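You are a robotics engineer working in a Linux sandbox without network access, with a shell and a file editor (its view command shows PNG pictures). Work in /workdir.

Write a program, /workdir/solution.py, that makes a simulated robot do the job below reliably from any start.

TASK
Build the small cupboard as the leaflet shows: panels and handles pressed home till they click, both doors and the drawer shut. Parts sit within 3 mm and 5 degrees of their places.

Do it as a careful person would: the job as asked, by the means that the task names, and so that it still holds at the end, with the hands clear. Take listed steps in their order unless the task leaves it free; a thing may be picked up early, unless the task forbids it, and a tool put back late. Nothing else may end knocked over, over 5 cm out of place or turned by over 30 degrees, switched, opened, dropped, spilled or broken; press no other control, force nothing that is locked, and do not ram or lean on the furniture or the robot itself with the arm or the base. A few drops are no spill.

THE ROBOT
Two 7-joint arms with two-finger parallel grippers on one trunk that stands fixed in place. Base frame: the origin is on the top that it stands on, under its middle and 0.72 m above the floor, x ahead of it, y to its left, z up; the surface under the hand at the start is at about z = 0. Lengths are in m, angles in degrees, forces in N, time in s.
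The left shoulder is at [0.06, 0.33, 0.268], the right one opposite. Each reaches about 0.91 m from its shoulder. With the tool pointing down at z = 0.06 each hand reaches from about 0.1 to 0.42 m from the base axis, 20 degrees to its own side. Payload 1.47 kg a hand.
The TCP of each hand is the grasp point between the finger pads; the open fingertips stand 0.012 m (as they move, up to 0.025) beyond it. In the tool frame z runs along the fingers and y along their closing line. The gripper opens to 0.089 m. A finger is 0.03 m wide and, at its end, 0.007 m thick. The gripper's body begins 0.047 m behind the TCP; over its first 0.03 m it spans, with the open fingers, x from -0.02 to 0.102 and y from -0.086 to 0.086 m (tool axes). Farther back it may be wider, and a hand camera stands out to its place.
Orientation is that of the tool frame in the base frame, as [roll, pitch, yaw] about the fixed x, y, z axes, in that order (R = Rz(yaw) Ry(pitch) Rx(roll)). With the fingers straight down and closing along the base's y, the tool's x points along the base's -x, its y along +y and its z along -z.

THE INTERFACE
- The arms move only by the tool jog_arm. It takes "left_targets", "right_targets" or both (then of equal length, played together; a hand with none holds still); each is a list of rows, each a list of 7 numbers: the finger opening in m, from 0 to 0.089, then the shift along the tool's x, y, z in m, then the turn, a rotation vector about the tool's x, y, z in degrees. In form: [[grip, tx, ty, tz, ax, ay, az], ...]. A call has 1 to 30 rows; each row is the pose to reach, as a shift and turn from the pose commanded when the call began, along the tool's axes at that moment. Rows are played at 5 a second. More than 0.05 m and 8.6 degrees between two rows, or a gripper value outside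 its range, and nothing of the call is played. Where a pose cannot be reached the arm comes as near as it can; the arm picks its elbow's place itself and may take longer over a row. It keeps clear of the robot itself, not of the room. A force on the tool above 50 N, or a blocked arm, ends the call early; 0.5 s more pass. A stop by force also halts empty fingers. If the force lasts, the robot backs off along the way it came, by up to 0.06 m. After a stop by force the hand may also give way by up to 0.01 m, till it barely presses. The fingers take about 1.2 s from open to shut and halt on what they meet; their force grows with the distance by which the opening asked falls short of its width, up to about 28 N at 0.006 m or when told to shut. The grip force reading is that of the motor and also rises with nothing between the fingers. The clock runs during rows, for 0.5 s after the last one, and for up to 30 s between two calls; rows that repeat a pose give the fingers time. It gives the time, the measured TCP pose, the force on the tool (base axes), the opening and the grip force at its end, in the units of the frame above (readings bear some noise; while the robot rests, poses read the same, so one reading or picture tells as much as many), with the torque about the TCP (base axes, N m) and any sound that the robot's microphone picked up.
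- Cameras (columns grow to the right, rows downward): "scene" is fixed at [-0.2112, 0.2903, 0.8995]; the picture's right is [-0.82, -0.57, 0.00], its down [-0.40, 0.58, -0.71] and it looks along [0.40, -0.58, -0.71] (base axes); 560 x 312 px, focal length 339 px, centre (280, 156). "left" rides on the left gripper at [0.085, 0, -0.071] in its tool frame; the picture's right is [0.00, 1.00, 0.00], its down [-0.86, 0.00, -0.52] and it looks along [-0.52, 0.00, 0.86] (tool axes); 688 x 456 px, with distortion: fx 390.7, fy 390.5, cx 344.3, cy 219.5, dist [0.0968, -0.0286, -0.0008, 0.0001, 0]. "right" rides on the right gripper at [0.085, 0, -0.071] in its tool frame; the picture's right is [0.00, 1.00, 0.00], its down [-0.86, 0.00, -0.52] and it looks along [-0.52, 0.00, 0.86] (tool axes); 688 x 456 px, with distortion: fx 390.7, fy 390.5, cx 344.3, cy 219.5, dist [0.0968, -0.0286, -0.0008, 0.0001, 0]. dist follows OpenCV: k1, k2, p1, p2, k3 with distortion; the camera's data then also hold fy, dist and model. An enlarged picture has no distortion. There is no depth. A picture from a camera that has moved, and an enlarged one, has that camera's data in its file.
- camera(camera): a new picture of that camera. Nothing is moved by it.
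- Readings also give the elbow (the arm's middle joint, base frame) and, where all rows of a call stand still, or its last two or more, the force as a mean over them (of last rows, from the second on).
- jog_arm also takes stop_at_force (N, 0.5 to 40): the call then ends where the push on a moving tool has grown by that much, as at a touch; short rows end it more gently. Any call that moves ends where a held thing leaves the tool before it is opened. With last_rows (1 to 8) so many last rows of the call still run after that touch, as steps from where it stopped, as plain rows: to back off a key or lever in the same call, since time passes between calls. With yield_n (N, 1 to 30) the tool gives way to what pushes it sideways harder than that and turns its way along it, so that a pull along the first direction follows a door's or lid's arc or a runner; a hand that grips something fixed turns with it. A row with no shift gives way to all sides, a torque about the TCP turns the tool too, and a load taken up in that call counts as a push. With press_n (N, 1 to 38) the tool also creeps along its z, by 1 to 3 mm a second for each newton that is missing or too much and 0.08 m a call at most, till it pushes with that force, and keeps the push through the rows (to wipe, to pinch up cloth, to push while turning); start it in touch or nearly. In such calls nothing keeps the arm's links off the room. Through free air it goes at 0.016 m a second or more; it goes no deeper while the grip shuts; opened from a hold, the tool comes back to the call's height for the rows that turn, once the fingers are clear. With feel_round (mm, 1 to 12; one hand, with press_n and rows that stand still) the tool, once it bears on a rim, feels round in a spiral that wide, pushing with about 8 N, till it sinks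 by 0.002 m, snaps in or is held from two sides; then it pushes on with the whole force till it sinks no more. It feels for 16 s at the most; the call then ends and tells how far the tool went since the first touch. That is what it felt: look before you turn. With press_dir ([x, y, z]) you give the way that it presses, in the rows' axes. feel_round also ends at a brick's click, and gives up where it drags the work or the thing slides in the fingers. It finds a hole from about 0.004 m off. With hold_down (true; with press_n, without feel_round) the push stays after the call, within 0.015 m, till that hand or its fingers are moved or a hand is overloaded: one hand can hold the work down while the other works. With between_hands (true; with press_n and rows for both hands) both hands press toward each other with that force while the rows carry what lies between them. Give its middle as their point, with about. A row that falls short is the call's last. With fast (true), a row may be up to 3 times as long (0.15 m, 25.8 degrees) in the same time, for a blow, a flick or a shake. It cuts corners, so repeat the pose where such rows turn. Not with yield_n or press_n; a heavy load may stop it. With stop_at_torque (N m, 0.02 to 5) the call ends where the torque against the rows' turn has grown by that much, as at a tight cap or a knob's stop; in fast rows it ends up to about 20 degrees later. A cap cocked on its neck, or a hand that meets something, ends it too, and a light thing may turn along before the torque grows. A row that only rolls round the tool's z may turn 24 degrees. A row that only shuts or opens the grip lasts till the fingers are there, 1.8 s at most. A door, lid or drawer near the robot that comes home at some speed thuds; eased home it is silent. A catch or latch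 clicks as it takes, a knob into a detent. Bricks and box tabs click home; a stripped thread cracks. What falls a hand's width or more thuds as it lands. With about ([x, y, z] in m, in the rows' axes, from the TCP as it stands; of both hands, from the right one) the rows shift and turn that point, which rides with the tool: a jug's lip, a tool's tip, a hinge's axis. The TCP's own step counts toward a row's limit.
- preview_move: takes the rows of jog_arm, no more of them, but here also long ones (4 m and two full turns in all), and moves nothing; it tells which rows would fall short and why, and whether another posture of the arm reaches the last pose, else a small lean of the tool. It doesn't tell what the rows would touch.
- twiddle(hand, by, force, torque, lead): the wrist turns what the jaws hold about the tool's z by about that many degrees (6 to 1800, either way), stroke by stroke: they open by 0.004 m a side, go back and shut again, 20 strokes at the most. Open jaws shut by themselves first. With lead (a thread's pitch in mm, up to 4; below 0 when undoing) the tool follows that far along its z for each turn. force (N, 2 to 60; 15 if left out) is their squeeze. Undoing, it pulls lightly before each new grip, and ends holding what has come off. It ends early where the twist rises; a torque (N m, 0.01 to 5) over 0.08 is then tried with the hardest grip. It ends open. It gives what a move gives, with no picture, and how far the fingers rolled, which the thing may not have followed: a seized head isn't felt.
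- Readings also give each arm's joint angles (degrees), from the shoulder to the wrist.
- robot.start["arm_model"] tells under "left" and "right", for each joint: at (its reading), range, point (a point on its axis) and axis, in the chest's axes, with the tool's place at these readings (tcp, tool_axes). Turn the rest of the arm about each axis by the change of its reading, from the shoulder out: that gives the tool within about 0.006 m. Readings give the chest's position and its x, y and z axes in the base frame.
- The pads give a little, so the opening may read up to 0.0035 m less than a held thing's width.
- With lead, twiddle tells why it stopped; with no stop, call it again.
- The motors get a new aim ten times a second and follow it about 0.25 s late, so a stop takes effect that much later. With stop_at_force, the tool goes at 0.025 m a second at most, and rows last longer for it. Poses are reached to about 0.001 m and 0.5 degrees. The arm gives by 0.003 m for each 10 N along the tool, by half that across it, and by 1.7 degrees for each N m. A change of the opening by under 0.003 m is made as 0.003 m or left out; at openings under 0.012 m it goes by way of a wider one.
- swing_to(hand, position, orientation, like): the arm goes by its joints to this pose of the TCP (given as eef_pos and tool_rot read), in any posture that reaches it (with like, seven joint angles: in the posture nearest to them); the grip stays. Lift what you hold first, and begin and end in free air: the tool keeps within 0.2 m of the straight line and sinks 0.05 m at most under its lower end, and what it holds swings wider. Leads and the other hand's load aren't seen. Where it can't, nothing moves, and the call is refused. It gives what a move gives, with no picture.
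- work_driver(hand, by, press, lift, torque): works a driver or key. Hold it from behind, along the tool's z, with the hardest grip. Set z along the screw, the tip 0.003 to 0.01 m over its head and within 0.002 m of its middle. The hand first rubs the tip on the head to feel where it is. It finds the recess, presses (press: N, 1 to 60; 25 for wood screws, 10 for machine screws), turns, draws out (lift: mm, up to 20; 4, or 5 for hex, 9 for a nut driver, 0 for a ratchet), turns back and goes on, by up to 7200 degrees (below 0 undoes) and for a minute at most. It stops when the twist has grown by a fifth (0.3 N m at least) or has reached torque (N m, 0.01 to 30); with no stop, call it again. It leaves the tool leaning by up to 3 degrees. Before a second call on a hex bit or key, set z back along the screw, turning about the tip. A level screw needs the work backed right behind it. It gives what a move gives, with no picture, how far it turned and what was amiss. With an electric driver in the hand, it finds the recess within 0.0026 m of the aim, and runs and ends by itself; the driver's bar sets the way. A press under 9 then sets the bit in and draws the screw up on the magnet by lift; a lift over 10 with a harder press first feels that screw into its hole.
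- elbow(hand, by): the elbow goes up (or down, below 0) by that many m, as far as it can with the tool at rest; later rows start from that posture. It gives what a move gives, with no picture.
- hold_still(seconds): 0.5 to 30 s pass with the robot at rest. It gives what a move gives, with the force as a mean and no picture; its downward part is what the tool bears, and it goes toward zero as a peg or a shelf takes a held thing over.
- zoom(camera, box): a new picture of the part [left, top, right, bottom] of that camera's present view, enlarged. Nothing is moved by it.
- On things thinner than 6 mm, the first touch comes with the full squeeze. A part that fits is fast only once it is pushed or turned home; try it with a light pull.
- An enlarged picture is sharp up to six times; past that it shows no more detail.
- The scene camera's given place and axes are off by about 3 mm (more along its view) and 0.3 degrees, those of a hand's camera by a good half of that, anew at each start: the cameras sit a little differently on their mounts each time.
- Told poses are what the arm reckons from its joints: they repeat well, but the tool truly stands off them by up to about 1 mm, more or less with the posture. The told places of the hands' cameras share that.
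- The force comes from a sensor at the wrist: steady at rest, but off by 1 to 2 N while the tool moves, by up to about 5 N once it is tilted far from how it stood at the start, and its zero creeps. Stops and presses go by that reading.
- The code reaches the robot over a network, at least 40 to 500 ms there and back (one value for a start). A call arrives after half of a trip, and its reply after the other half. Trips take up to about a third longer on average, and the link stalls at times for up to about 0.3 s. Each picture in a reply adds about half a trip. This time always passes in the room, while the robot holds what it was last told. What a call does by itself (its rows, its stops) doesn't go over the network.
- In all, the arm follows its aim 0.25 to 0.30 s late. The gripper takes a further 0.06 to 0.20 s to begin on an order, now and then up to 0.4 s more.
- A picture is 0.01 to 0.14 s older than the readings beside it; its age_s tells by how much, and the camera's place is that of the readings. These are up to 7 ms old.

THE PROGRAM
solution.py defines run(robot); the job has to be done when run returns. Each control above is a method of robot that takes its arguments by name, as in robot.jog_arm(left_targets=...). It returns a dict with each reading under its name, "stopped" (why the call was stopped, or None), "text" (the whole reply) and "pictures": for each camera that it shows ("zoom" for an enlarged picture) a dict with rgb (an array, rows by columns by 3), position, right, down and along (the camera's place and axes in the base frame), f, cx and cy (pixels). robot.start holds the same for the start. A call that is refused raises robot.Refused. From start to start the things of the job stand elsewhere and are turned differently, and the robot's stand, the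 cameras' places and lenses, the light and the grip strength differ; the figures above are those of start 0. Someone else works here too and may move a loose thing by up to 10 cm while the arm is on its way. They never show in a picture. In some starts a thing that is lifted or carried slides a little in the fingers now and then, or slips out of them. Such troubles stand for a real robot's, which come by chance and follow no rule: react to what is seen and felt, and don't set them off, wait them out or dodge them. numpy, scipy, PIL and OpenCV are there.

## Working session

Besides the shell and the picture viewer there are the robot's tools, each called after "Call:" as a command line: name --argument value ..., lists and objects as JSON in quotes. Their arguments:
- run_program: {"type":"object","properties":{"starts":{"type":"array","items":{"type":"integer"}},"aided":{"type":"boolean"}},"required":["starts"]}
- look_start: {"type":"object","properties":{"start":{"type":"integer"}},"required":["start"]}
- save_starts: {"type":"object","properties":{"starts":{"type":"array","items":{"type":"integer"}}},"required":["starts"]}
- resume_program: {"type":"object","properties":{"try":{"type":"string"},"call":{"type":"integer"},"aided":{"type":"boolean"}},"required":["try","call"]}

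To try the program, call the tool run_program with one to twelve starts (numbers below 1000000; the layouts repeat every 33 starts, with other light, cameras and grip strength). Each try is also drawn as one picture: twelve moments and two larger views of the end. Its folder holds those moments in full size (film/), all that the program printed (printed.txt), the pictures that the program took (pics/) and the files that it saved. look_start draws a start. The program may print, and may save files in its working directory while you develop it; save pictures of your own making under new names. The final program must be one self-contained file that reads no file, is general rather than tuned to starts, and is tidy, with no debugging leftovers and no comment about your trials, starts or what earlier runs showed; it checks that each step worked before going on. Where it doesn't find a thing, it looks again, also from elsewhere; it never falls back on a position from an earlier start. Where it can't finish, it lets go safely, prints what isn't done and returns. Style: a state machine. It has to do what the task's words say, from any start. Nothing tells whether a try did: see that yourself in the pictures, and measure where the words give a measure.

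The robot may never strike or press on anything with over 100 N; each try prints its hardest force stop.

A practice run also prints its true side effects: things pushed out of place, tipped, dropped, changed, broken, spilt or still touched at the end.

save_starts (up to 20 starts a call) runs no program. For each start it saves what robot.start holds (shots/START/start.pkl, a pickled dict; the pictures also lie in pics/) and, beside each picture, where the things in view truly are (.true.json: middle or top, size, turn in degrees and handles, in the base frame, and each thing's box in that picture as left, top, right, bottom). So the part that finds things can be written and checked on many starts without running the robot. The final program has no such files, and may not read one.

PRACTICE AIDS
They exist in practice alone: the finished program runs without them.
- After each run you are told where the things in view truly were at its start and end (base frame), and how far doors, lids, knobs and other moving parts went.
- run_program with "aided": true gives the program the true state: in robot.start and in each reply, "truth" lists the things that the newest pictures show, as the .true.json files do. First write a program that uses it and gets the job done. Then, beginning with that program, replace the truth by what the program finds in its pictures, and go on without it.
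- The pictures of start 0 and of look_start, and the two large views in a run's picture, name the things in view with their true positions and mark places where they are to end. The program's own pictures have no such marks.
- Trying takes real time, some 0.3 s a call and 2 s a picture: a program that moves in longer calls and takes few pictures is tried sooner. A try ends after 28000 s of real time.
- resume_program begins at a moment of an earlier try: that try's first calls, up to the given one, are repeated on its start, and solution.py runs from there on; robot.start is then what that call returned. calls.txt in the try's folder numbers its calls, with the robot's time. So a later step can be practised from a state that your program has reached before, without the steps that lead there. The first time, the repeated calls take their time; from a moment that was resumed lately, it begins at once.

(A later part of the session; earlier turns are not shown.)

Call:
run_program --starts '[462,465,467,470,472,475,479,481,484,487,490,497]'

```text
start 462: the program ran to its end; ended at 1038 s after 581 calls; force stops 0; side effects: none; picture: runs/044_start462/film.png
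truly, at the start (base frame, m): small cupboard plinth middle [0.321, -0.312, 0.014], turned 137.0 degrees; left small pink door middle [0.322, 0.063, 0.065], turned -95.0 degrees; right small pink door middle [0.311, -0.061, 0.065], turned -95.0 degrees; small drawer middle [0.573, -0.734, 0.027], turned -27.0 degrees; tall back panel middle [0.426, -0.008, 0.066], turned -95.0 degrees; tall side panel middle [0.376, 0.058, 0.066], turned 175.0 degrees; tall side panel middle [0.366, -0.066, 0.066], turned 175.0 degrees; door handle middle [0.156, -0.801, 0.009], turned 47.0 degrees; door handle middle [0.317, -0.759, 0.009], turned 101.0 degrees; small cupboard shelf middle [0.134, -0.575, 0.015], turned 70.0 degrees; low back panel middle [0.262, 0.005, 0.044], turned -95.0 degrees; low side panel middle [0.212, 0.072, 0.044], turned 175.0 degrees; low side panel middle [0.202, -0.052, 0.044], turned 175.0 degrees; small cupboard top middle [0.423, -0.525, 0.016], turned -90.0 degrees; carrying handle middle [0.402, -0.698, 0.008], turned -72.0 degrees; packing insert middle [0.316, 0.001, 0.014], turned -95.0 degrees
truly, at the end (base frame, m): small cupboard plinth middle [0.32, -0.314, 0.014], turned 138.0 degrees; left small pink door middle [0.387, -0.303, 0.071], turned 138.0 degrees; right small pink door middle [0.324, -0.246, 0.071], turned 138.0 degrees; small drawer middle [0.331, -0.303, 0.17], turned 138.0 degrees; tall back panel middle [0.285, -0.352, 0.072], turned 138.0 degrees; tall side panel middle [0.26, -0.259, 0.072], turned -42.0 degrees; tall side panel middle [0.381, -0.369, 0.072], turned 137.0 degrees; door handle middle [0.342, -0.252, 0.112], turned 138.0 degrees; door handle middle [0.38, -0.287, 0.112], turned 138.0 degrees;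 small cupboard shelf middle [0.32, -0.314, 0.137], turned 138.0 degrees; low side panel middle [0.259, -0.259, 0.171], turned 138.0 degrees; small cupboard top middle [0.32, -0.314, 0.214], turned 138.0 degrees; carrying handle middle [0.32, -0.314, 0.243], turned -42.0 degrees
The tall back is in.
The tall side is in.
The tall side is in.
The left door is in.
The right door is in.
The door handle is in.
The door handle is in.
The shelf is in.
The low back is in.
The low side is in.
The low side is in.
The top is in.
The carrying handle is in.
The drawer is in.
The cupboard is built.

start 465: the program ran to its end; ended at 1683 s after 756 calls; force stops 0; side effects: none; picture: runs/044_start465/film.png
truly, at the start (base frame, m): small cupboard plinth middle [0.232, -0.327, 0.014], turned 163.0 degrees; left small pink door middle [0.228, -0.026, 0.065], turned -90.0 degrees; right small pink door middle [0.228, -0.15, 0.065], turned -90.0 degrees; small drawer middle [0.501, -0.672, 0.027], turned -19.0 degrees; tall back panel middle [0.338, -0.087, 0.066], turned -90.0 degrees; tall side panel middle [0.283, -0.026, 0.066], turned -180.0 degrees; tall side panel middle [0.283, -0.15, 0.066], turned -180.0 degrees; door handle middle [0.486, -0.454, 0.009], turned 118.0 degrees; door handle middle [0.322, -0.491, 0.009], turned -81.0 degrees; small cupboard shelf middle [0.101, -0.553, 0.015], turned -13.0 degrees; low back panel middle [0.173, -0.088, 0.044], turned -90.0 degrees; low side panel middle [0.118, -0.026, 0.044], turned -180.0 degrees; low side panel middle [0.118, -0.15, 0.044], turned -180.0 degrees; small cupboard top middle [0.464, -0.296, 0.016], turned 68.0 degrees; carrying handle middle [0.276, -0.718, 0.008], turned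 39.0 degrees; packing insert middle [0.228, -0.088, 0.014], turned -90.0 degrees
truly, at the end (base frame, m): small cupboard plinth middle [0.325, -0.344, 0.014], turned -158.0 degrees; left small pink door middle [0.345, -0.278, 0.071], turned -159.0 degrees; right small pink door middle [0.265, -0.31, 0.071], turned -158.0 degrees; small drawer middle [0.32, -0.33, 0.17], turned -158.0 degrees; tall back panel middle [0.345, -0.392, 0.072], turned -158.0 degrees; tall side panel middle [0.249, -0.374, 0.072], turned 22.0 degrees; tall side panel middle [0.401, -0.313, 0.072], turned 22.0 degrees; door handle middle [0.278, -0.297, 0.112], turned -158.0 degrees; door handle middle [0.327, -0.277, 0.112], turned -159.0 degrees; small cupboard shelf middle [0.325, -0.344, 0.137], turned -158.0 degrees; low side panel middle [0.249, -0.374, 0.171], turned 22.0 degrees; low side panel middle [0.401, -0.313, 0.171], turned -159.0 degrees; small cupboard top middle [0.325, -0.344, 0.214], turned -158.0 degrees; carrying handle middle [0.325, -0.344, 0.243], turned -159.0 degrees
Trouble: not found: top.
Trouble: not found: top.
The tall back is in.
The tall side is in.
The tall side is in.
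The left door is in.
The right door is in.
The door handle is in.
The door handle is in.
The shelf is in.
The low back is in.
The low side is in.
The low side is in.
The top is in.
The carrying handle is in.
The drawer is in.
The cupboard is built.

start 467: the program ran to its end; ended at 966 s after 534 calls; force stops 0; side effects: none; picture: runs/044_start467/film.png
truly, at the start (base frame, m): small cupboard plinth middle [0.249, -0.073, 0.014], turned -69.0 degrees; left small pink door middle [0.293, 0.246, 0.065], turned -90.0 degrees; right small pink door middle [0.292, 0.122, 0.065], turned -90.0 degrees; small drawer middle [0.366, -0.533, 0.027], turned 114.0 degrees; tall back panel middle [0.402, 0.183, 0.066], turned -90.0 degrees; tall side panel middle [0.348, 0.246, 0.066], turned 180.0 degrees; tall side panel middle [0.347, 0.122, 0.066], turned 180.0 degrees; door handle middle [0.149, -0.227, 0.009], turned 21.0 degrees; door handle middle [0.198, -0.358, 0.009], turned 20.0 degrees; small cupboard shelf middle [0.438, -0.067, 0.015], turned -92.0 degrees; low back panel middle [0.237, 0.185, 0.044], turned -90.0 degrees; low side panel middle [0.183, 0.247, 0.044], turned 180.0 degrees; low side panel middle [0.182, 0.123, 0.044], turned 180.0 degrees; small cupboard top middle [0.408, -0.301, 0.016], turned -113.0 degrees; small cupboard leaflet middle [0.669, 0.059, 0.133], turned -89.0 degrees; packing insert middle [0.292, 0.184, 0.014], turned -90.0 degrees
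truly, at the end (base frame, m): small cupboard plinth middle [0.244, -0.071, 0.014], turned -70.0 degrees; left small pink door middle [0.179, -0.049, 0.071], turned -70.0 degrees; right small pink door middle [0.208, -0.129, 0.071], turned -70.0 degrees; small drawer middle [0.229, -0.077, 0.17], turned -71.0 degrees; tall back panel middle [0.293, -0.054, 0.072], turned -71.0 degrees; tall side panel middle [0.271, -0.149, 0.072], turned -70.0 degrees; tall side panel middle [0.216, 0.006, 0.072], turned -71.0 degrees; door handle middle [0.178, -0.067, 0.112], turned -70.0 degrees; door handle middle [0.195, -0.116, 0.112], turned -70.0 degrees; small cupboard shelf middle [0.244, -0.071, 0.137], turned -70.0 degrees; low side panel middle [0.271, -0.149, 0.171], turned 110.0 degrees; low side panel middle [0.216, 0.006, 0.171], turned 109.0 degrees; small cupboard top middle [0.244, -0.071, 0.214], turned -70.0 degrees; carrying handle middle [0.244, -0.071, 0.243], turned -71.0 degrees
The tall back is in.
The tall side is in.
The tall side is in.
The left door is in.
The right door is in.
The door handle is in.
The door handle is in.
The shelf is in.
The low back is in.
The low side is in.
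The low side is in.
The top is in.
The carrying handle is in.
The drawer is in.
The cupboard is built.

start 470: the program ran to its end; ended at 1090 s after 554 calls; force stops 0; side effects: none; picture: runs/044_start470/film.png
truly, at the start (base frame, m): small cupboard plinth middle [0.312, -0.056, 0.014], turned -30.0 degrees; left small pink door middle [0.31, 0.268, 0.065], turned -85.0 degrees; right small pink door middle [0.322, 0.144, 0.065], turned -85.0 degrees; small drawer middle [0.528, -0.548, 0.027], turned 165.0 degrees; tall back panel middle [0.425, 0.216, 0.066], turned -85.0 degrees; tall side panel middle [0.365, 0.273, 0.066], turned -175.0 degrees; tall side panel middle [0.376, 0.149, 0.066], turned -175.0 degrees; door handle middle [0.21, -0.509, 0.009], turned -116.0 degrees; door handle middle [0.199, -0.193, 0.009], turned -177.0 degrees; small cupboard shelf middle [0.309, -0.291, 0.015], turned -100.0 degrees; low back panel middle [0.261, 0.201, 0.044], turned -85.0 degrees; low side panel middle [0.201, 0.257, 0.044], turned -175.0 degrees; low side panel middle [0.212, 0.134, 0.044], turned -175.0 degrees; small cupboard top middle [0.477, -0.286, 0.016], turned -80.0 degrees; carrying handle middle [0.044, -0.492, 0.008], turned 163.0 degrees; small cupboard leaflet middle [0.665, -0.09, 0.133], turned -91.0 degrees
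truly, at the end (base frame, m): small cupboard plinth middle [0.308, -0.054, 0.014], turned -30.0 degrees; left small pink door middle [0.244, -0.078, 0.071], turned -30.0 degrees; right small pink door middle [0.318, -0.122, 0.071], turned -30.0 degrees; small drawer middle [0.299, -0.068, 0.17], turned -30.0 degrees; tall side panel middle [0.379, -0.095, 0.072], turned 149.0 degrees; door handle middle [0.299, -0.12, 0.112], turned -30.0 degrees; door handle middle [0.255, -0.093, 0.112], turned -30.0 degrees; small cupboard shelf middle [0.308, -0.054, 0.137], turned -30.0 degrees; low side panel middle [0.379, -0.095, 0.171], turned 150.0 degrees; small cupboard top middle [0.308, -0.054, 0.214], turned -30.0 degrees; carrying handle middle [0.308, -0.054, 0.243], turned -30.0 degrees
The tall back is in.
The tall side is in.
The tall side is in.
The left door is in.
The right door is in.
The door handle is in.
The door handle is in.
The shelf is in.
The low back is in.
The low side is in.
The low side is in.
The top is in.
The carrying handle is in.
The drawer is in.
The cupboard is built.

start 472: the program ran to its end; ended at 1034 s after 550 calls; force stops 0; side effects: none; picture: runs/044_start472/film.png
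truly, at the start (base frame, m): small cupboard plinth middle [0.218, -0.187, 0.014], turned 52.0 degrees; left small pink door middle [0.332, 0.162, 0.065], turned -111.0 degrees; small drawer middle [0.577, -0.606, 0.027], turned -159.0 degrees; tall back panel middle [0.412, 0.065, 0.066], turned -111.0 degrees; tall side panel middle [0.383, 0.143, 0.066], turned 159.0 degrees; tall side panel middle [0.339, 0.027, 0.066], turned 159.0 degrees; door handle middle [0.462, -0.462, 0.009], turned -120.0 degrees; door handle middle [0.448, -0.37, 0.009], turned -62.0 degrees; small cupboard shelf middle [0.242, -0.427, 0.015], turned 27.0 degrees; small cupboard top middle [0.431, -0.212, 0.016], turned 85.0 degrees; carrying handle middle [0.135, -0.628, 0.008], turned 44.0 degrees; small cupboard leaflet middle [0.662, -0.2, 0.133], turned -90.0 degrees; packing insert middle [0.31, 0.104, 0.014], turned -111.0 degrees
truly, at the end (base frame, m): small cupboard plinth middle [0.238, -0.184, 0.014], turned 98.0 degrees; left small pink door middle [0.296, -0.219, 0.071], turned 98.0 degrees; right small pink door middle [0.285, -0.134, 0.071], turned 98.0 degrees; small drawer middle [0.253, -0.18, 0.17], turned 98.0 degrees; tall back panel middle [0.186, -0.191, 0.072], turned -82.0 degrees; tall side panel middle [0.227, -0.102, 0.072], turned -82.0 degrees; tall side panel middle [0.249, -0.265, 0.072], turned -82.0 degrees; door handle middle [0.295, -0.15, 0.112], turned 98.0 degrees; door handle middle [0.301, -0.201, 0.112], turned 98.0 degrees; small cupboard shelf middle [0.238, -0.184, 0.137], turned 98.0 degrees; low side panel middle [0.249, -0.265, 0.171], turned 98.0 degrees; small cupboard top middle [0.238, -0.184, 0.214], turned 98.0 degrees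; carrying handle middle [0.238, -0.184, 0.243], turned -82.0 degrees
The tall back is in.
The tall side is in.
The tall side is in.
The left door is in.
The right door is in.
The door handle is in.
The door handle is in.
The shelf is in.
The low back is in.
The low side is in.
The low side is in.
The top is in.
The carrying handle is in.
The drawer is in.
The cupboard is built.

start 475: the program ran to its end; ended at 1508 s after 672 calls; force stops 0; side effects: none; picture: runs/044_start475/film.png
truly, at the start (base frame, m): small cupboard plinth middle [0.244, 0.103, 0.014], turned -164.0 degrees; left small pink door middle [0.379, 0.434, 0.065], turned -95.0 degrees; right small pink door middle [0.368, 0.311, 0.065], turned -95.0 degrees; small drawer middle [0.472, -0.32, 0.027], turned -153.0 degrees; tall back panel middle [0.483, 0.363, 0.066], turned -95.0 degrees; tall side panel middle [0.434, 0.429, 0.066], turned 175.0 degrees; tall side panel middle [0.423, 0.306, 0.066], turned 175.0 degrees; door handle middle [0.146, -0.235, 0.009], turned -3.0 degrees; door handle middle [0.176, -0.292, 0.009], turned -73.0 degrees; small cupboard shelf middle [0.233, -0.108, 0.015], turned 159.0 degrees; low back panel middle [0.319, 0.378, 0.044], turned -95.0 degrees; low side panel middle [0.27, 0.445, 0.044], turned 175.0 degrees; low side panel middle [0.258, 0.321, 0.044], turned 175.0 degrees; small cupboard top middle [0.434, 0.043, 0.016], turned 93.0 degrees; carrying handle middle [0.193, -0.442, 0.008], turned 29.0 degrees; packing insert middle [0.374, 0.373, 0.014], turned -95.0 degrees
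truly, at the end (base frame, m): small cupboard plinth middle [0.246, 0.05, 0.014], turned -166.0 degrees; left small pink door middle [0.275, 0.112, 0.071], turned -166.0 degrees; right small pink door middle [0.192, 0.091, 0.071], turned -166.0 degrees; small drawer middle [0.242, 0.065, 0.17], turned -166.0 degrees; tall back panel middle [0.259, 0.0, 0.072], turned -166.0 degrees; tall side panel middle [0.167, 0.03, 0.072], turned 14.0 degrees; tall side panel middle [0.326, 0.07, 0.072], turned 14.0 degrees; door handle middle [0.257, 0.115, 0.112], turned -166.0 degrees; door handle middle [0.206, 0.103, 0.112], turned -166.0 degrees; small cupboard shelf middle [0.246, 0.05, 0.137], turned -166.0 degrees; low back panel middle [0.259, 0.0, 0.171], turned -166.0 degrees; low side panel middle [0.167, 0.03, 0.171], turned 14.0 degrees; low side panel middle [0.326, 0.07, 0.171], turned -166.0 degrees; small cupboard top middle [0.246, 0.05, 0.214], turned -166.0 degrees; carrying handle middle [0.246, 0.05, 0.243], turned -166.0 degrees
The tall back is in.
The tall side is in.
The tall side is in.
The left door is in.
The right door is in.
The door handle is in.
The door handle is in.
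The shelf is in.
The low back is in.
The low side is in.
The low side is in.
The top is in.
The carrying handle is in.
The drawer is in.
The cupboard is built.

start 479: the program ran to its end; ended at 992 s after 556 calls; force stops 0; side effects: none; picture: runs/044_start479/film.png
truly, at the start (base frame, m): small cupboard plinth middle [0.461, -0.142, 0.014], turned -80.0 degrees; left small pink door middle [0.225, 0.176, 0.065], turned -83.0 degrees; right small pink door middle [0.241, 0.053, 0.065], turned -83.0 degrees; small drawer middle [0.48, -0.617, 0.027], turned 160.0 degrees; tall side panel middle [0.28, 0.183, 0.066], turned -173.0 degrees; tall side panel middle [0.295, 0.06, 0.066], turned -173.0 degrees; door handle middle [0.07, -0.487, 0.009], turned 144.0 degrees; door handle middle [0.179, -0.501, 0.009], turned -150.0 degrees; small cupboard shelf middle [0.244, -0.319, 0.015], turned -74.0 degrees; low back panel middle [0.178, 0.107, 0.044], turned -83.0 degrees; low side panel middle [0.116, 0.162, 0.044], turned -173.0 degrees; low side panel middle [0.132, 0.039, 0.044], turned -173.0 degrees; small cupboard top middle [0.435, -0.403, 0.016], turned -89.0 degrees; carrying handle middle [0.296, -0.486, 0.008], turned -89.0 degrees; small cupboard leaflet middle [0.664, -0.21, 0.133], turned -91.0 degrees; packing insert middle [0.233, 0.114, 0.014], turned -83.0 degrees
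truly, at the end (base frame, m): small cupboard plinth middle [0.462, -0.139, 0.014], turned -79.0 degrees; left small pink door middle [0.402, -0.107, 0.071], turned -79.0 degrees; right small pink door middle [0.418, -0.191, 0.071], turned -79.0 degrees; small drawer middle [0.446, -0.143, 0.17], turned -80.0 degrees; tall back panel middle [0.513, -0.13, 0.072], turned -79.0 degrees; tall side panel middle [0.478, -0.22, 0.072], turned 101.0 degrees; tall side panel middle [0.447, -0.059, 0.072], turned -79.0 degrees; door handle middle [0.407, -0.176, 0.112], turned -79.0 degrees; door handle middle [0.398, -0.125, 0.112], turned -79.0 degrees; small cupboard shelf middle [0.462, -0.139, 0.137], turned -79.0 degrees; low side panel middle [0.477, -0.22, 0.171], turned -80.0 degrees; low side panel middle [0.447, -0.059, 0.171], turned -80.0 degrees; small cupboard top middle [0.462, -0.139, 0.214], turned -79.0 degrees; carrying handle middle [0.462, -0.139, 0.243], turned 101.0 degrees
The tall back is in.
The tall side is in.
The tall side is in.
The left door is in.
The right door is in.
The door handle is in.
The door handle is in.
The shelf is in.
The low back is in.
The low side is in.
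The low side is in.
The top is in.
The carrying handle is in.
The drawer is in.
The cupboard is built.

start 481: the program ran to its end; ended at 1045 s after 578 calls; force stops 0; side effects: none; picture: runs/044_start481/film.png
truly, at the start (base frame, m): small cupboard plinth middle [0.202, -0.194, 0.014], turned -68.0 degrees; left small pink door middle [0.242, 0.172, 0.065], turned -70.0 degrees; right small pink door middle [0.284, 0.055, 0.065], turned -70.0 degrees; small drawer middle [0.472, -0.598, 0.027], turned -10.0 degrees; tall back panel middle [0.366, 0.15, 0.066], turned -70.0 degrees; tall side panel middle [0.294, 0.19, 0.066], turned -160.0 degrees; tall side panel middle [0.335, 0.073, 0.066], turned -160.0 degrees; door handle middle [0.582, -0.44, 0.009], turned -152.0 degrees; door handle middle [0.497, -0.716, 0.009], turned 22.0 degrees; small cupboard shelf middle [0.194, -0.435, 0.015], turned -79.0 degrees; low back panel middle [0.211, 0.095, 0.044], turned -70.0 degrees; low side panel middle [0.138, 0.134, 0.044], turned -160.0 degrees; low side panel middle [0.18, 0.018, 0.044], turned -160.0 degrees; small cupboard top middle [0.416, -0.306, 0.016], turned -112.0 degrees; carrying handle middle [0.262, -0.635, 0.008], turned 138.0 degrees; small cupboard leaflet middle [0.667, -0.152, 0.133], turned -91.0 degrees
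truly, at the end (base frame, m): small cupboard plinth middle [0.303, -0.173, 0.014], turned -112.0 degrees; left small pink door middle [0.266, -0.111, 0.072], turned -112.0 degrees; right small pink door middle [0.233, -0.19, 0.072], turned -113.0 degrees; small drawer middle [0.289, -0.167, 0.17], turned -112.0 degrees; tall side panel middle [0.334, -0.097, 0.072], turned 68.0 degrees; door handle middle [0.248, -0.122, 0.111], turned -112.0 degrees; door handle middle [0.229, -0.17, 0.111], turned -113.0 degrees; small cupboard shelf middle [0.303, -0.173, 0.137], turned -112.0 degrees; low side panel middle [0.334, -0.097, 0.171], turned 68.0 degrees; small cupboard top middle [0.303, -0.173, 0.214], turned -112.0 degrees; carrying handle middle [0.303, -0.173, 0.243], turned -112.0 degrees
The tall back is in.
The tall side is in.
The tall side is in.
The left door is in.
The right door is in.
The door handle is in.
The door handle is in.
The shelf is in.
The low back is in.
The low side is in.
The low side is in.
The top is in.
The carrying handle is in.
The drawer is in.
The cupboard is built.

start 484: the program ran to its end; ended at 1191 s after 687 calls; force stops 0; side effects: none; picture: runs/044_start484/film.png
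truly, at the start (base frame, m): small cupboard plinth middle [0.449, 0.076, 0.014], turned 91.0 degrees; left small pink door middle [0.289, 0.434, 0.065], turned -65.0 degrees; right small pink door middle [0.341, 0.321, 0.065], turned -65.0 degrees; small drawer middle [0.536, -0.379, 0.027], turned -127.0 degrees; tall back panel middle [0.415, 0.423, 0.066], turned -65.0 degrees; tall side panel middle [0.339, 0.457, 0.066], turned -155.0 degrees; tall side panel middle [0.391, 0.344, 0.066], turned -155.0 degrees; door handle middle [0.186, -0.43, 0.009], turned -24.0 degrees; door handle middle [0.373, -0.496, 0.009], turned -108.0 degrees; small cupboard shelf middle [0.241, -0.043, 0.015], turned -98.0 degrees; low back panel middle [0.265, 0.355, 0.044], turned -65.0 degrees; low side panel middle [0.189, 0.388, 0.044], turned -155.0 degrees; low side panel middle [0.241, 0.275, 0.044], turned -155.0 degrees; small cupboard top middle [0.413, -0.141, 0.016], turned 102.0 degrees; carrying handle middle [0.27, -0.353, 0.008], turned 168.0 degrees; packing insert middle [0.315, 0.377, 0.014], turned -65.0 degrees
truly, at the end (base frame, m): small cupboard plinth middle [0.408, 0.076, 0.014], turned 92.0 degrees; left small pink door middle [0.462, 0.035, 0.071], turned 93.0 degrees; right small pink door middle [0.459, 0.12, 0.071], turned 92.0 degrees; small drawer middle [0.424, 0.077, 0.17], turned 92.0 degrees; tall back panel middle [0.356, 0.074, 0.072], turned -88.0 degrees; tall side panel middle [0.405, 0.158, 0.072], turned -88.0 degrees; tall side panel middle [0.411, -0.006, 0.072], turned -87.0 degrees; door handle middle [0.467, 0.104, 0.112], turned 92.0 degrees; door handle middle [0.469, 0.052, 0.112], turned 93.0 degrees; small cupboard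 shelf middle [0.408, 0.076, 0.137], turned 92.0 degrees; low side panel middle [0.411, -0.006, 0.171], turned 93.0 degrees; small cupboard top middle [0.408, 0.076, 0.214], turned 92.0 degrees; carrying handle middle [0.408, 0.076, 0.243], turned -88.0 degrees
The tall back is in.
The tall side is in.
The tall side is in.
The left door is in.
The right door is in.
The door handle is in.
The door handle is in.
The shelf is in.
The low back is in.
The low side is in.
The low side is in.
The top is in.
The carrying handle is in.
The drawer is in.
The cupboard is built.

start 487: the program ran to its end; ended at 1152 s after 656 calls; force stops 0; side effects: none; picture: runs/044_start487/film.png
truly, at the start (base frame, m): small cupboard plinth middle [0.411, 0.093, 0.014], turned -161.0 degrees; left small pink door middle [0.376, 0.475, 0.065], turned -111.0 degrees; right small pink door middle [0.331, 0.36, 0.065], turned -111.0 degrees; small drawer middle [0.513, -0.317, 0.027], turned 172.0 degrees; tall back panel middle [0.456, 0.377, 0.066], turned -111.0 degrees; tall side panel middle [0.428, 0.455, 0.066], turned 159.0 degrees; tall side panel middle [0.382, 0.34, 0.066], turned 159.0 degrees; door handle middle [0.259, -0.431, 0.009], turned -8.0 degrees; small cupboard shelf middle [0.273, -0.11, 0.015], turned -93.0 degrees; low back panel middle [0.303, 0.438, 0.044], turned -111.0 degrees; low side panel middle [0.274, 0.516, 0.044], turned 159.0 degrees; low side panel middle [0.229, 0.4, 0.044], turned 159.0 degrees; small cupboard top middle [0.45, -0.1, 0.016], turned 171.0 degrees; packing insert middle [0.354, 0.418, 0.014], turned -111.0 degrees; small cupboard leaflet middle [0.662, 0.057, 0.133], turned -90.0 degrees
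truly, at the end (base frame, m): small cupboard plinth middle [0.415, 0.089, 0.014], turned -162.0 degrees; left small pink door middle [0.439, 0.153, 0.071], turned -161.0 degrees; right small pink door middle [0.357, 0.126, 0.071], turned -162.0 degrees; small drawer middle [0.411, 0.105, 0.17], turned -162.0 degrees; tall back panel middle [0.431, 0.04, 0.072], turned -162.0 degrees; tall side panel middle [0.337, 0.063, 0.072], turned 18.0 degrees; tall side panel middle [0.492, 0.115, 0.072], turned 19.0 degrees; door handle middle [0.371, 0.138, 0.112], turned -162.0 degrees; door handle middle [0.42, 0.154, 0.112], turned -161.0 degrees; small cupboard shelf middle [0.415, 0.089, 0.137], turned -162.0 degrees; low back panel middle [0.431, 0.04, 0.171], turned -162.0 degrees; low side panel middle [0.337, 0.063, 0.171], turned 18.0 degrees; small cupboard top middle [0.415, 0.089, 0.214], turned -162.0 degrees; carrying handle middle [0.415, 0.089, 0.243], turned 18.0 degrees
The tall back is in.
The tall side is in.
The tall side is in.
The left door is in.
The right door is in.
The door handle is in.
The door handle is in.
The shelf is in.
The low back is in.
The low side is in.
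The low side is in.
The top is in.
The carrying handle is in.
Trouble: the right arm cannot get there.
The drawer is in.
The cupboard is built.

start 490: the program ran to its end; ended at 1226 s after 568 calls; force stops 0; side effects: none; picture: runs/044_start490/film.png
truly, at the start (base frame, m): small cupboard plinth middle [0.382, -0.036, 0.014], turned 8.0 degrees; left small pink door middle [0.299, 0.277, 0.065], turned -95.0 degrees; right small pink door middle [0.289, 0.154, 0.065], turned -95.0 degrees; small drawer middle [0.426, -0.479, 0.027], turned 87.0 degrees; tall back panel middle [0.403, 0.206, 0.066], turned -95.0 degrees; tall side panel middle [0.354, 0.273, 0.066], turned 175.0 degrees; tall side panel middle [0.343, 0.149, 0.066], turned 175.0 degrees; door handle middle [0.22, -0.067, 0.009], turned -167.0 degrees; small cupboard shelf middle [0.216, -0.21, 0.015], turned 15.0 degrees; low back panel middle [0.239, 0.22, 0.044], turned -95.0 degrees; low side panel middle [0.189, 0.287, 0.044], turned 175.0 degrees; low side panel middle [0.179, 0.163, 0.044], turned 175.0 degrees; small cupboard top middle [0.419, -0.263, 0.016], turned -94.0 degrees; carrying handle middle [0.275, -0.387, 0.008], turned 101.0 degrees; small cupboard leaflet middle [0.651, 0.076, 0.133], turned -95.0 degrees; packing insert middle [0.294, 0.216, 0.014], turned -95.0 degrees
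truly, at the end (base frame, m): small cupboard plinth middle [0.385, -0.037, 0.014], turned 10.0 degrees; left small pink door middle [0.352, -0.096, 0.071], turned 10.0 degrees; right small pink door middle [0.437, -0.082, 0.071], turned 10.0 degrees; small drawer middle [0.388, -0.052, 0.17], turned 10.0 degrees; tall back panel middle [0.376, 0.014, 0.072], turned -170.0 degrees; tall side panel middle [0.465, -0.023, 0.072], turned -170.0 degrees; door handle middle [0.37, -0.101, 0.112], turned 10.0 degrees; door handle middle [0.421, -0.092, 0.112], turned 10.0 degrees; small cupboard shelf middle [0.385, -0.037, 0.137], turned 10.0 degrees; low side panel middle [0.465, -0.023, 0.171], turned 10.0 degrees; small cupboard top middle [0.385, -0.037, 0.214], turned 10.0 degrees; carrying handle middle [0.385, -0.037, 0.243], turned -170.0 degrees
The tall back is in.
The tall side is in.
The tall side is in.
The left door is in.
The right door is in.
Trouble: the fingers missed the door handle.
Trouble: the door handle has to be taken in another way.
The door handle is in.
The door handle is in.
The shelf is in.
The low back is in.
The low side is in.
The low side is in.
The top is in.
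The carrying handle is in.
The drawer is in.
The cupboard is built.

start 497: the program ran to its end; ended at 1186 s after 667 calls; force stops 0; side effects: none; picture: runs/044_start497/film.png
truly, at the start (base frame, m): small cupboard plinth middle [0.352, 0.123, 0.014], turned -179.0 degrees; left small pink door middle [0.311, 0.48, 0.065], turned -63.0 degrees; right small pink door middle [0.368, 0.369, 0.065], turned -63.0 degrees; small drawer middle [0.548, -0.344, 0.027], turned -52.0 degrees; tall back panel middle [0.438, 0.474, 0.066], turned -63.0 degrees; tall side panel middle [0.36, 0.505, 0.066], turned -153.0 degrees; tall side panel middle [0.417, 0.394, 0.066], turned -153.0 degrees; door handle middle [0.211, -0.444, 0.009], turned -127.0 degrees; door handle middle [0.218, -0.382, 0.009], turned 25.0 degrees; small cupboard shelf middle [0.235, -0.207, 0.015], turned -159.0 degrees; low back panel middle [0.29, 0.399, 0.044], turned -63.0 degrees; low side panel middle [0.213, 0.43, 0.044], turned -153.0 degrees; low side panel middle [0.27, 0.319, 0.044], turned -153.0 degrees; small cupboard top middle [0.475, -0.125, 0.016], turned -91.0 degrees; carrying handle middle [0.323, -0.05, 0.008], turned 29.0 degrees; packing insert middle [0.34, 0.424, 0.014], turned -63.0 degrees
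truly, at the end (base frame, m): small cupboard plinth middle [0.355, 0.122, 0.014], turned -178.0 degrees; left small pink door middle [0.396, 0.177, 0.071], turned -178.0 degrees; right small pink door middle [0.31, 0.173, 0.071], turned -178.0 degrees; small drawer middle [0.356, 0.137, 0.17], turned -178.0 degrees; tall back panel middle [0.357, 0.07, 0.072], turned 2.0 degrees; tall side panel middle [0.273, 0.119, 0.072], turned 2.0 degrees; tall side panel middle [0.437, 0.125, 0.072], turned -178.0 degrees; door handle middle [0.327, 0.181, 0.112], turned -178.0 degrees; door handle middle [0.379, 0.184, 0.112], turned -178.0 degrees; small cupboard shelf middle [0.355, 0.122, 0.137], turned -178.0 degrees; low back panel middle [0.357, 0.07, 0.171], turned 2.0 degrees; low side panel middle [0.273, 0.119, 0.171], turned 2.0 degrees; small cupboard top middle [0.355, 0.122, 0.214], turned -178.0 degrees; carrying handle middle [0.355, 0.122, 0.243], turned -178.0 degrees
The tall back is in.
The tall side is in.
The tall side is in.
The left door is in.
The right door is in.
The door handle is in.
The door handle is in.
The shelf is in.
The low back is in.
The low side is in.
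The low side is in.
The top is in.
The carrying handle is in.
The drawer is in.
The cupboard is built.
```

```bash
cd /workdir && cmp solution.py old/final_044.py && echo same && wc -l solution.py && python3 -m py_compile solution.py && echo compiled && grep -nE "truth|open\(|imwrite|\.save\(|pickle|TODO|debug|DEBUG|start [0-9]+|run 0[0-9]+" solution.py | head -20; ls; ls -d */ | head -50
```

```text
same
2580 solution.py
compiled
__pycache__
dev
old
pics
runs
shots
solution.py
src
src_ctx10
src_ctx12
src_ctx13
src_ctx3
src_ctx6
src_ctx7
src_ctx8
src_ctx9
start0
__pycache__/
dev/
old/
pics/
runs/
shots/
src/
src_ctx10/
src_ctx12/
src_ctx13/
src_ctx3/
src_ctx6/
src_ctx7/
src_ctx8/
src_ctx9/
start0/
```

```bash
cd /workdir && find . -maxdepth 3 -path "*044*" | head -40
```

```text
./dev/searches/028_115_044.pkl
./dev/searches/028_118_044.pkl
./dev/searches/038_358_044.pkl
./dev/searches/030_179_044.pkl
./dev/searches/029_165_044.pkl
./dev/searches/036_285_044.pkl
./runs/044_start481
./runs/044_start481/film
./runs/044_start481/calls.txt
./runs/044_start481/solution.py
./runs/044_start481/printed.txt
./runs/044_start481/pics
./runs/044_start481/film.png
./runs/044_start475
./runs/044_start475/film
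./runs/044_start475/calls.txt
./runs/044_start475/solution.py
./runs/044_start475/printed.txt
./runs/044_start475/pics
./runs/044_start475/film.png
./runs/044_start467
./runs/044_start467/film
./runs/044_start467/calls.txt
./runs/044_start467/solution.py
./runs/044_start467/printed.txt
./runs/044_start467/pics
./runs/044_start467/film.png
./runs/044_start465
./runs/044_start465/film
./runs/044_start465/calls.txt
./runs/044_start465/solution.py
./runs/044_start465/printed.txt
./runs/044_start465/pics
./runs/044_start465/film.png
./runs/044_start479
./runs/044_start479/film
./runs/044_start479/calls.txt
./runs/044_start479/solution.py
./runs/044_start479/printed.txt
./runs/044_start479/pics
```

```bash
cd /workdir && for d in runs/044_start*; do cmp -s $d/solution.py solution.py && s=same || s=DIFF; echo "== $d $s"; tail -4 $d/printed.txt; done; grep -nE "^\s*#" solution.py | head -80
```

```text
== runs/044_start462 same
The top is in.
The carrying handle is in.
The drawer is in.
The cupboard is built.
== runs/044_start465 same
The top is in.
The carrying handle is in.
The drawer is in.
The cupboard is built.
== runs/044_start467 same
The top is in.
The carrying handle is in.
The drawer is in.
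The cupboard is built.
== runs/044_start470 same
The top is in.
The carrying handle is in.
The drawer is in.
The cupboard is built.
== runs/044_start472 same
The top is in.
The carrying handle is in.
The drawer is in.
The cupboard is built.
== runs/044_start475 same
The top is in.
The carrying handle is in.
The drawer is in.
The cupboard is built.
== runs/044_start479 same
The top is in.
The carrying handle is in.
The drawer is in.
The cupboard is built.
== runs/044_start481 same
The top is in.
The carrying handle is in.
The drawer is in.
The cupboard is built.
== runs/044_start484 same
The top is in.
The carrying handle is in.
The drawer is in.
The cupboard is built.
== runs/044_start487 same
The carrying handle is in.
Trouble: the right arm cannot get there.
The drawer is in.
The cupboard is built.
== runs/044_start490 same
The top is in.
The carrying handle is in.
The drawer is in.
The cupboard is built.
== runs/044_start497 same
The top is in.
The carrying handle is in.
The drawer is in.
The cupboard is built.
38:# ---------------------------------------------------------------- frames (4 x 4 matrices)
125:# ---------------------------------------------------------------- shapes (given in mm)
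253:# ---------------------------------------------------------------- distances between solids
311:# ---------------------------------------------------------------- the arms
386:    # ---- geometry
467:    # ---- moves
587:# ---------------------------------------------------------------- the parts
794:# ---------------------------------------------------------------- pictures and edge fitting
1265:# ---------------------------------------------------------------- the room, and moving about in it
1476:# ---------------------------------------------------------------- finding things
1502:    # ---- the first look over the table
1616:    # ---- close looks
1720:    # ---- things that were moved or dropped
1767:# ---------------------------------------------------------------- the leaflet's steps, and which hand takes what
2034:# ---------------------------------------------------------------- handling the parts
2232:# ---------------------------------------------------------------- the state machine
```

View /workdir/runs/044_start490/film.png

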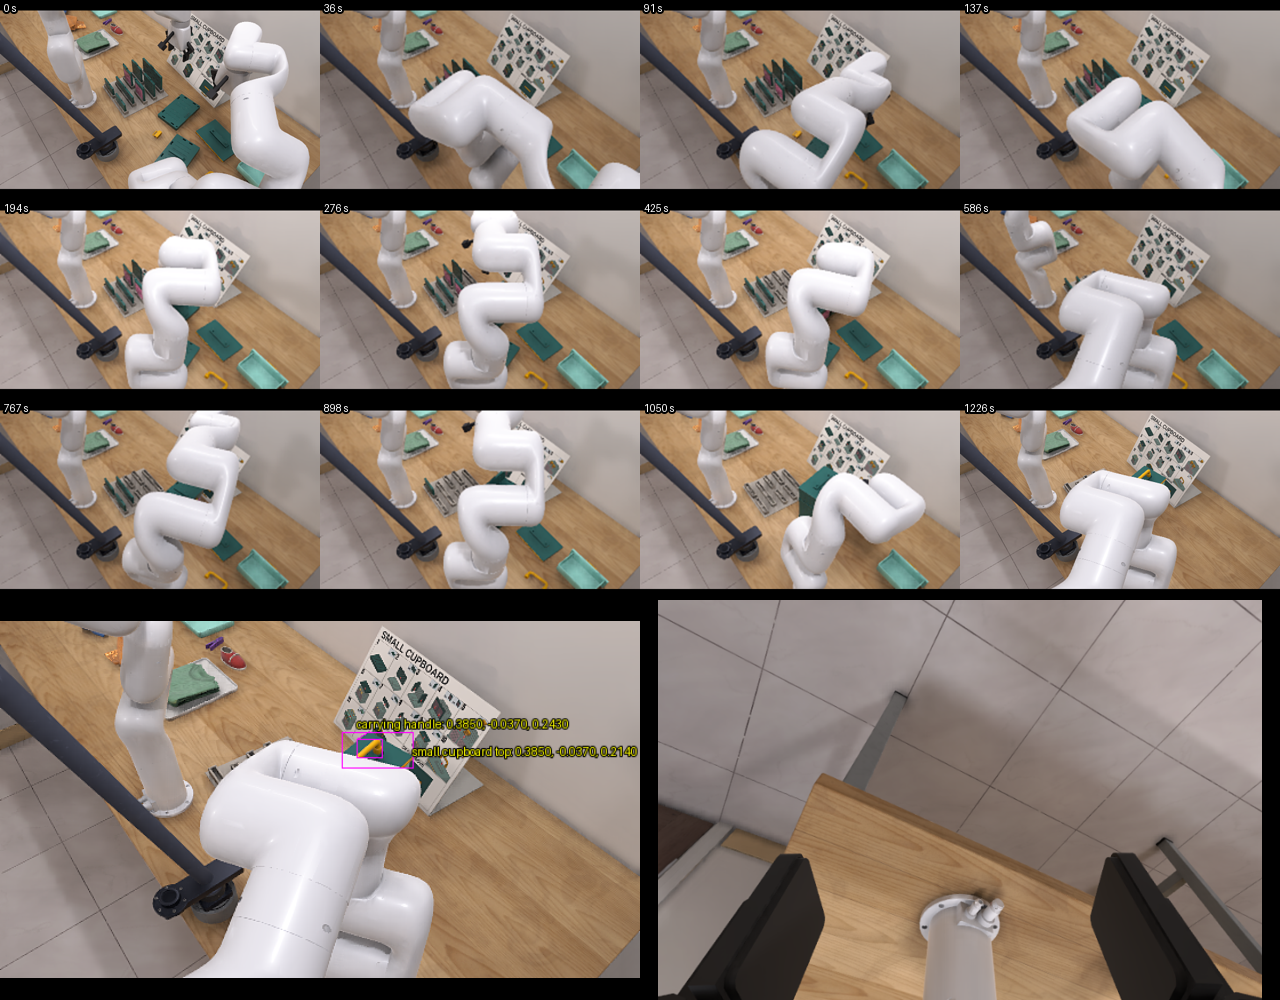

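```bash
cd /workdir && for d in runs/044_start*; do echo "== $d"; grep -vE "^The .* (is|are) in\.$|^The cupboard is built\.$" $d/printed.txt; done; echo; grep -ilE "thud" runs/044_start*/calls.txt; echo done; sed -n 1,36p solution.py
```

```text
== runs/044_start462
== runs/044_start465
Trouble: not found: top.
Trouble: not found: top.
== runs/044_start467
== runs/044_start470
== runs/044_start472
== runs/044_start475
== runs/044_start479
== runs/044_start481
== runs/044_start484
== runs/044_start487
Trouble: the right arm cannot get there.
== runs/044_start490
Trouble: the fingers missed the door handle.
Trouble: the door handle has to be taken in another way.
== runs/044_start497

done
"""Builds the small cupboard in the order of its leaflet, with two arms and their hand cameras."""
from collections import Counter
from contextlib import suppress
from dataclasses import dataclass, field, replace
from functools import cache
from itertools import permutations, product

import cv2
import numpy as np
from scipy.ndimage import uniform_filter1d
from scipy.optimize import least_squares
from scipy.spatial import ConvexHull
from scipy.spatial.transform import Rotation

MM = 1e-3
UP = np.array([0.0, 0.0, 1.0])


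class Trouble(Exception):
    """A step did not work out."""
    weight = 1


class Impasse(Trouble):
    """A trouble that another try is unlikely to mend."""
    weight = 4


class Refusal(Trouble):
    """The robot does not make a move."""


class Slip(Exception):
    """A load has left the fingers, which ends whatever was under way."""
    weight = 1
```

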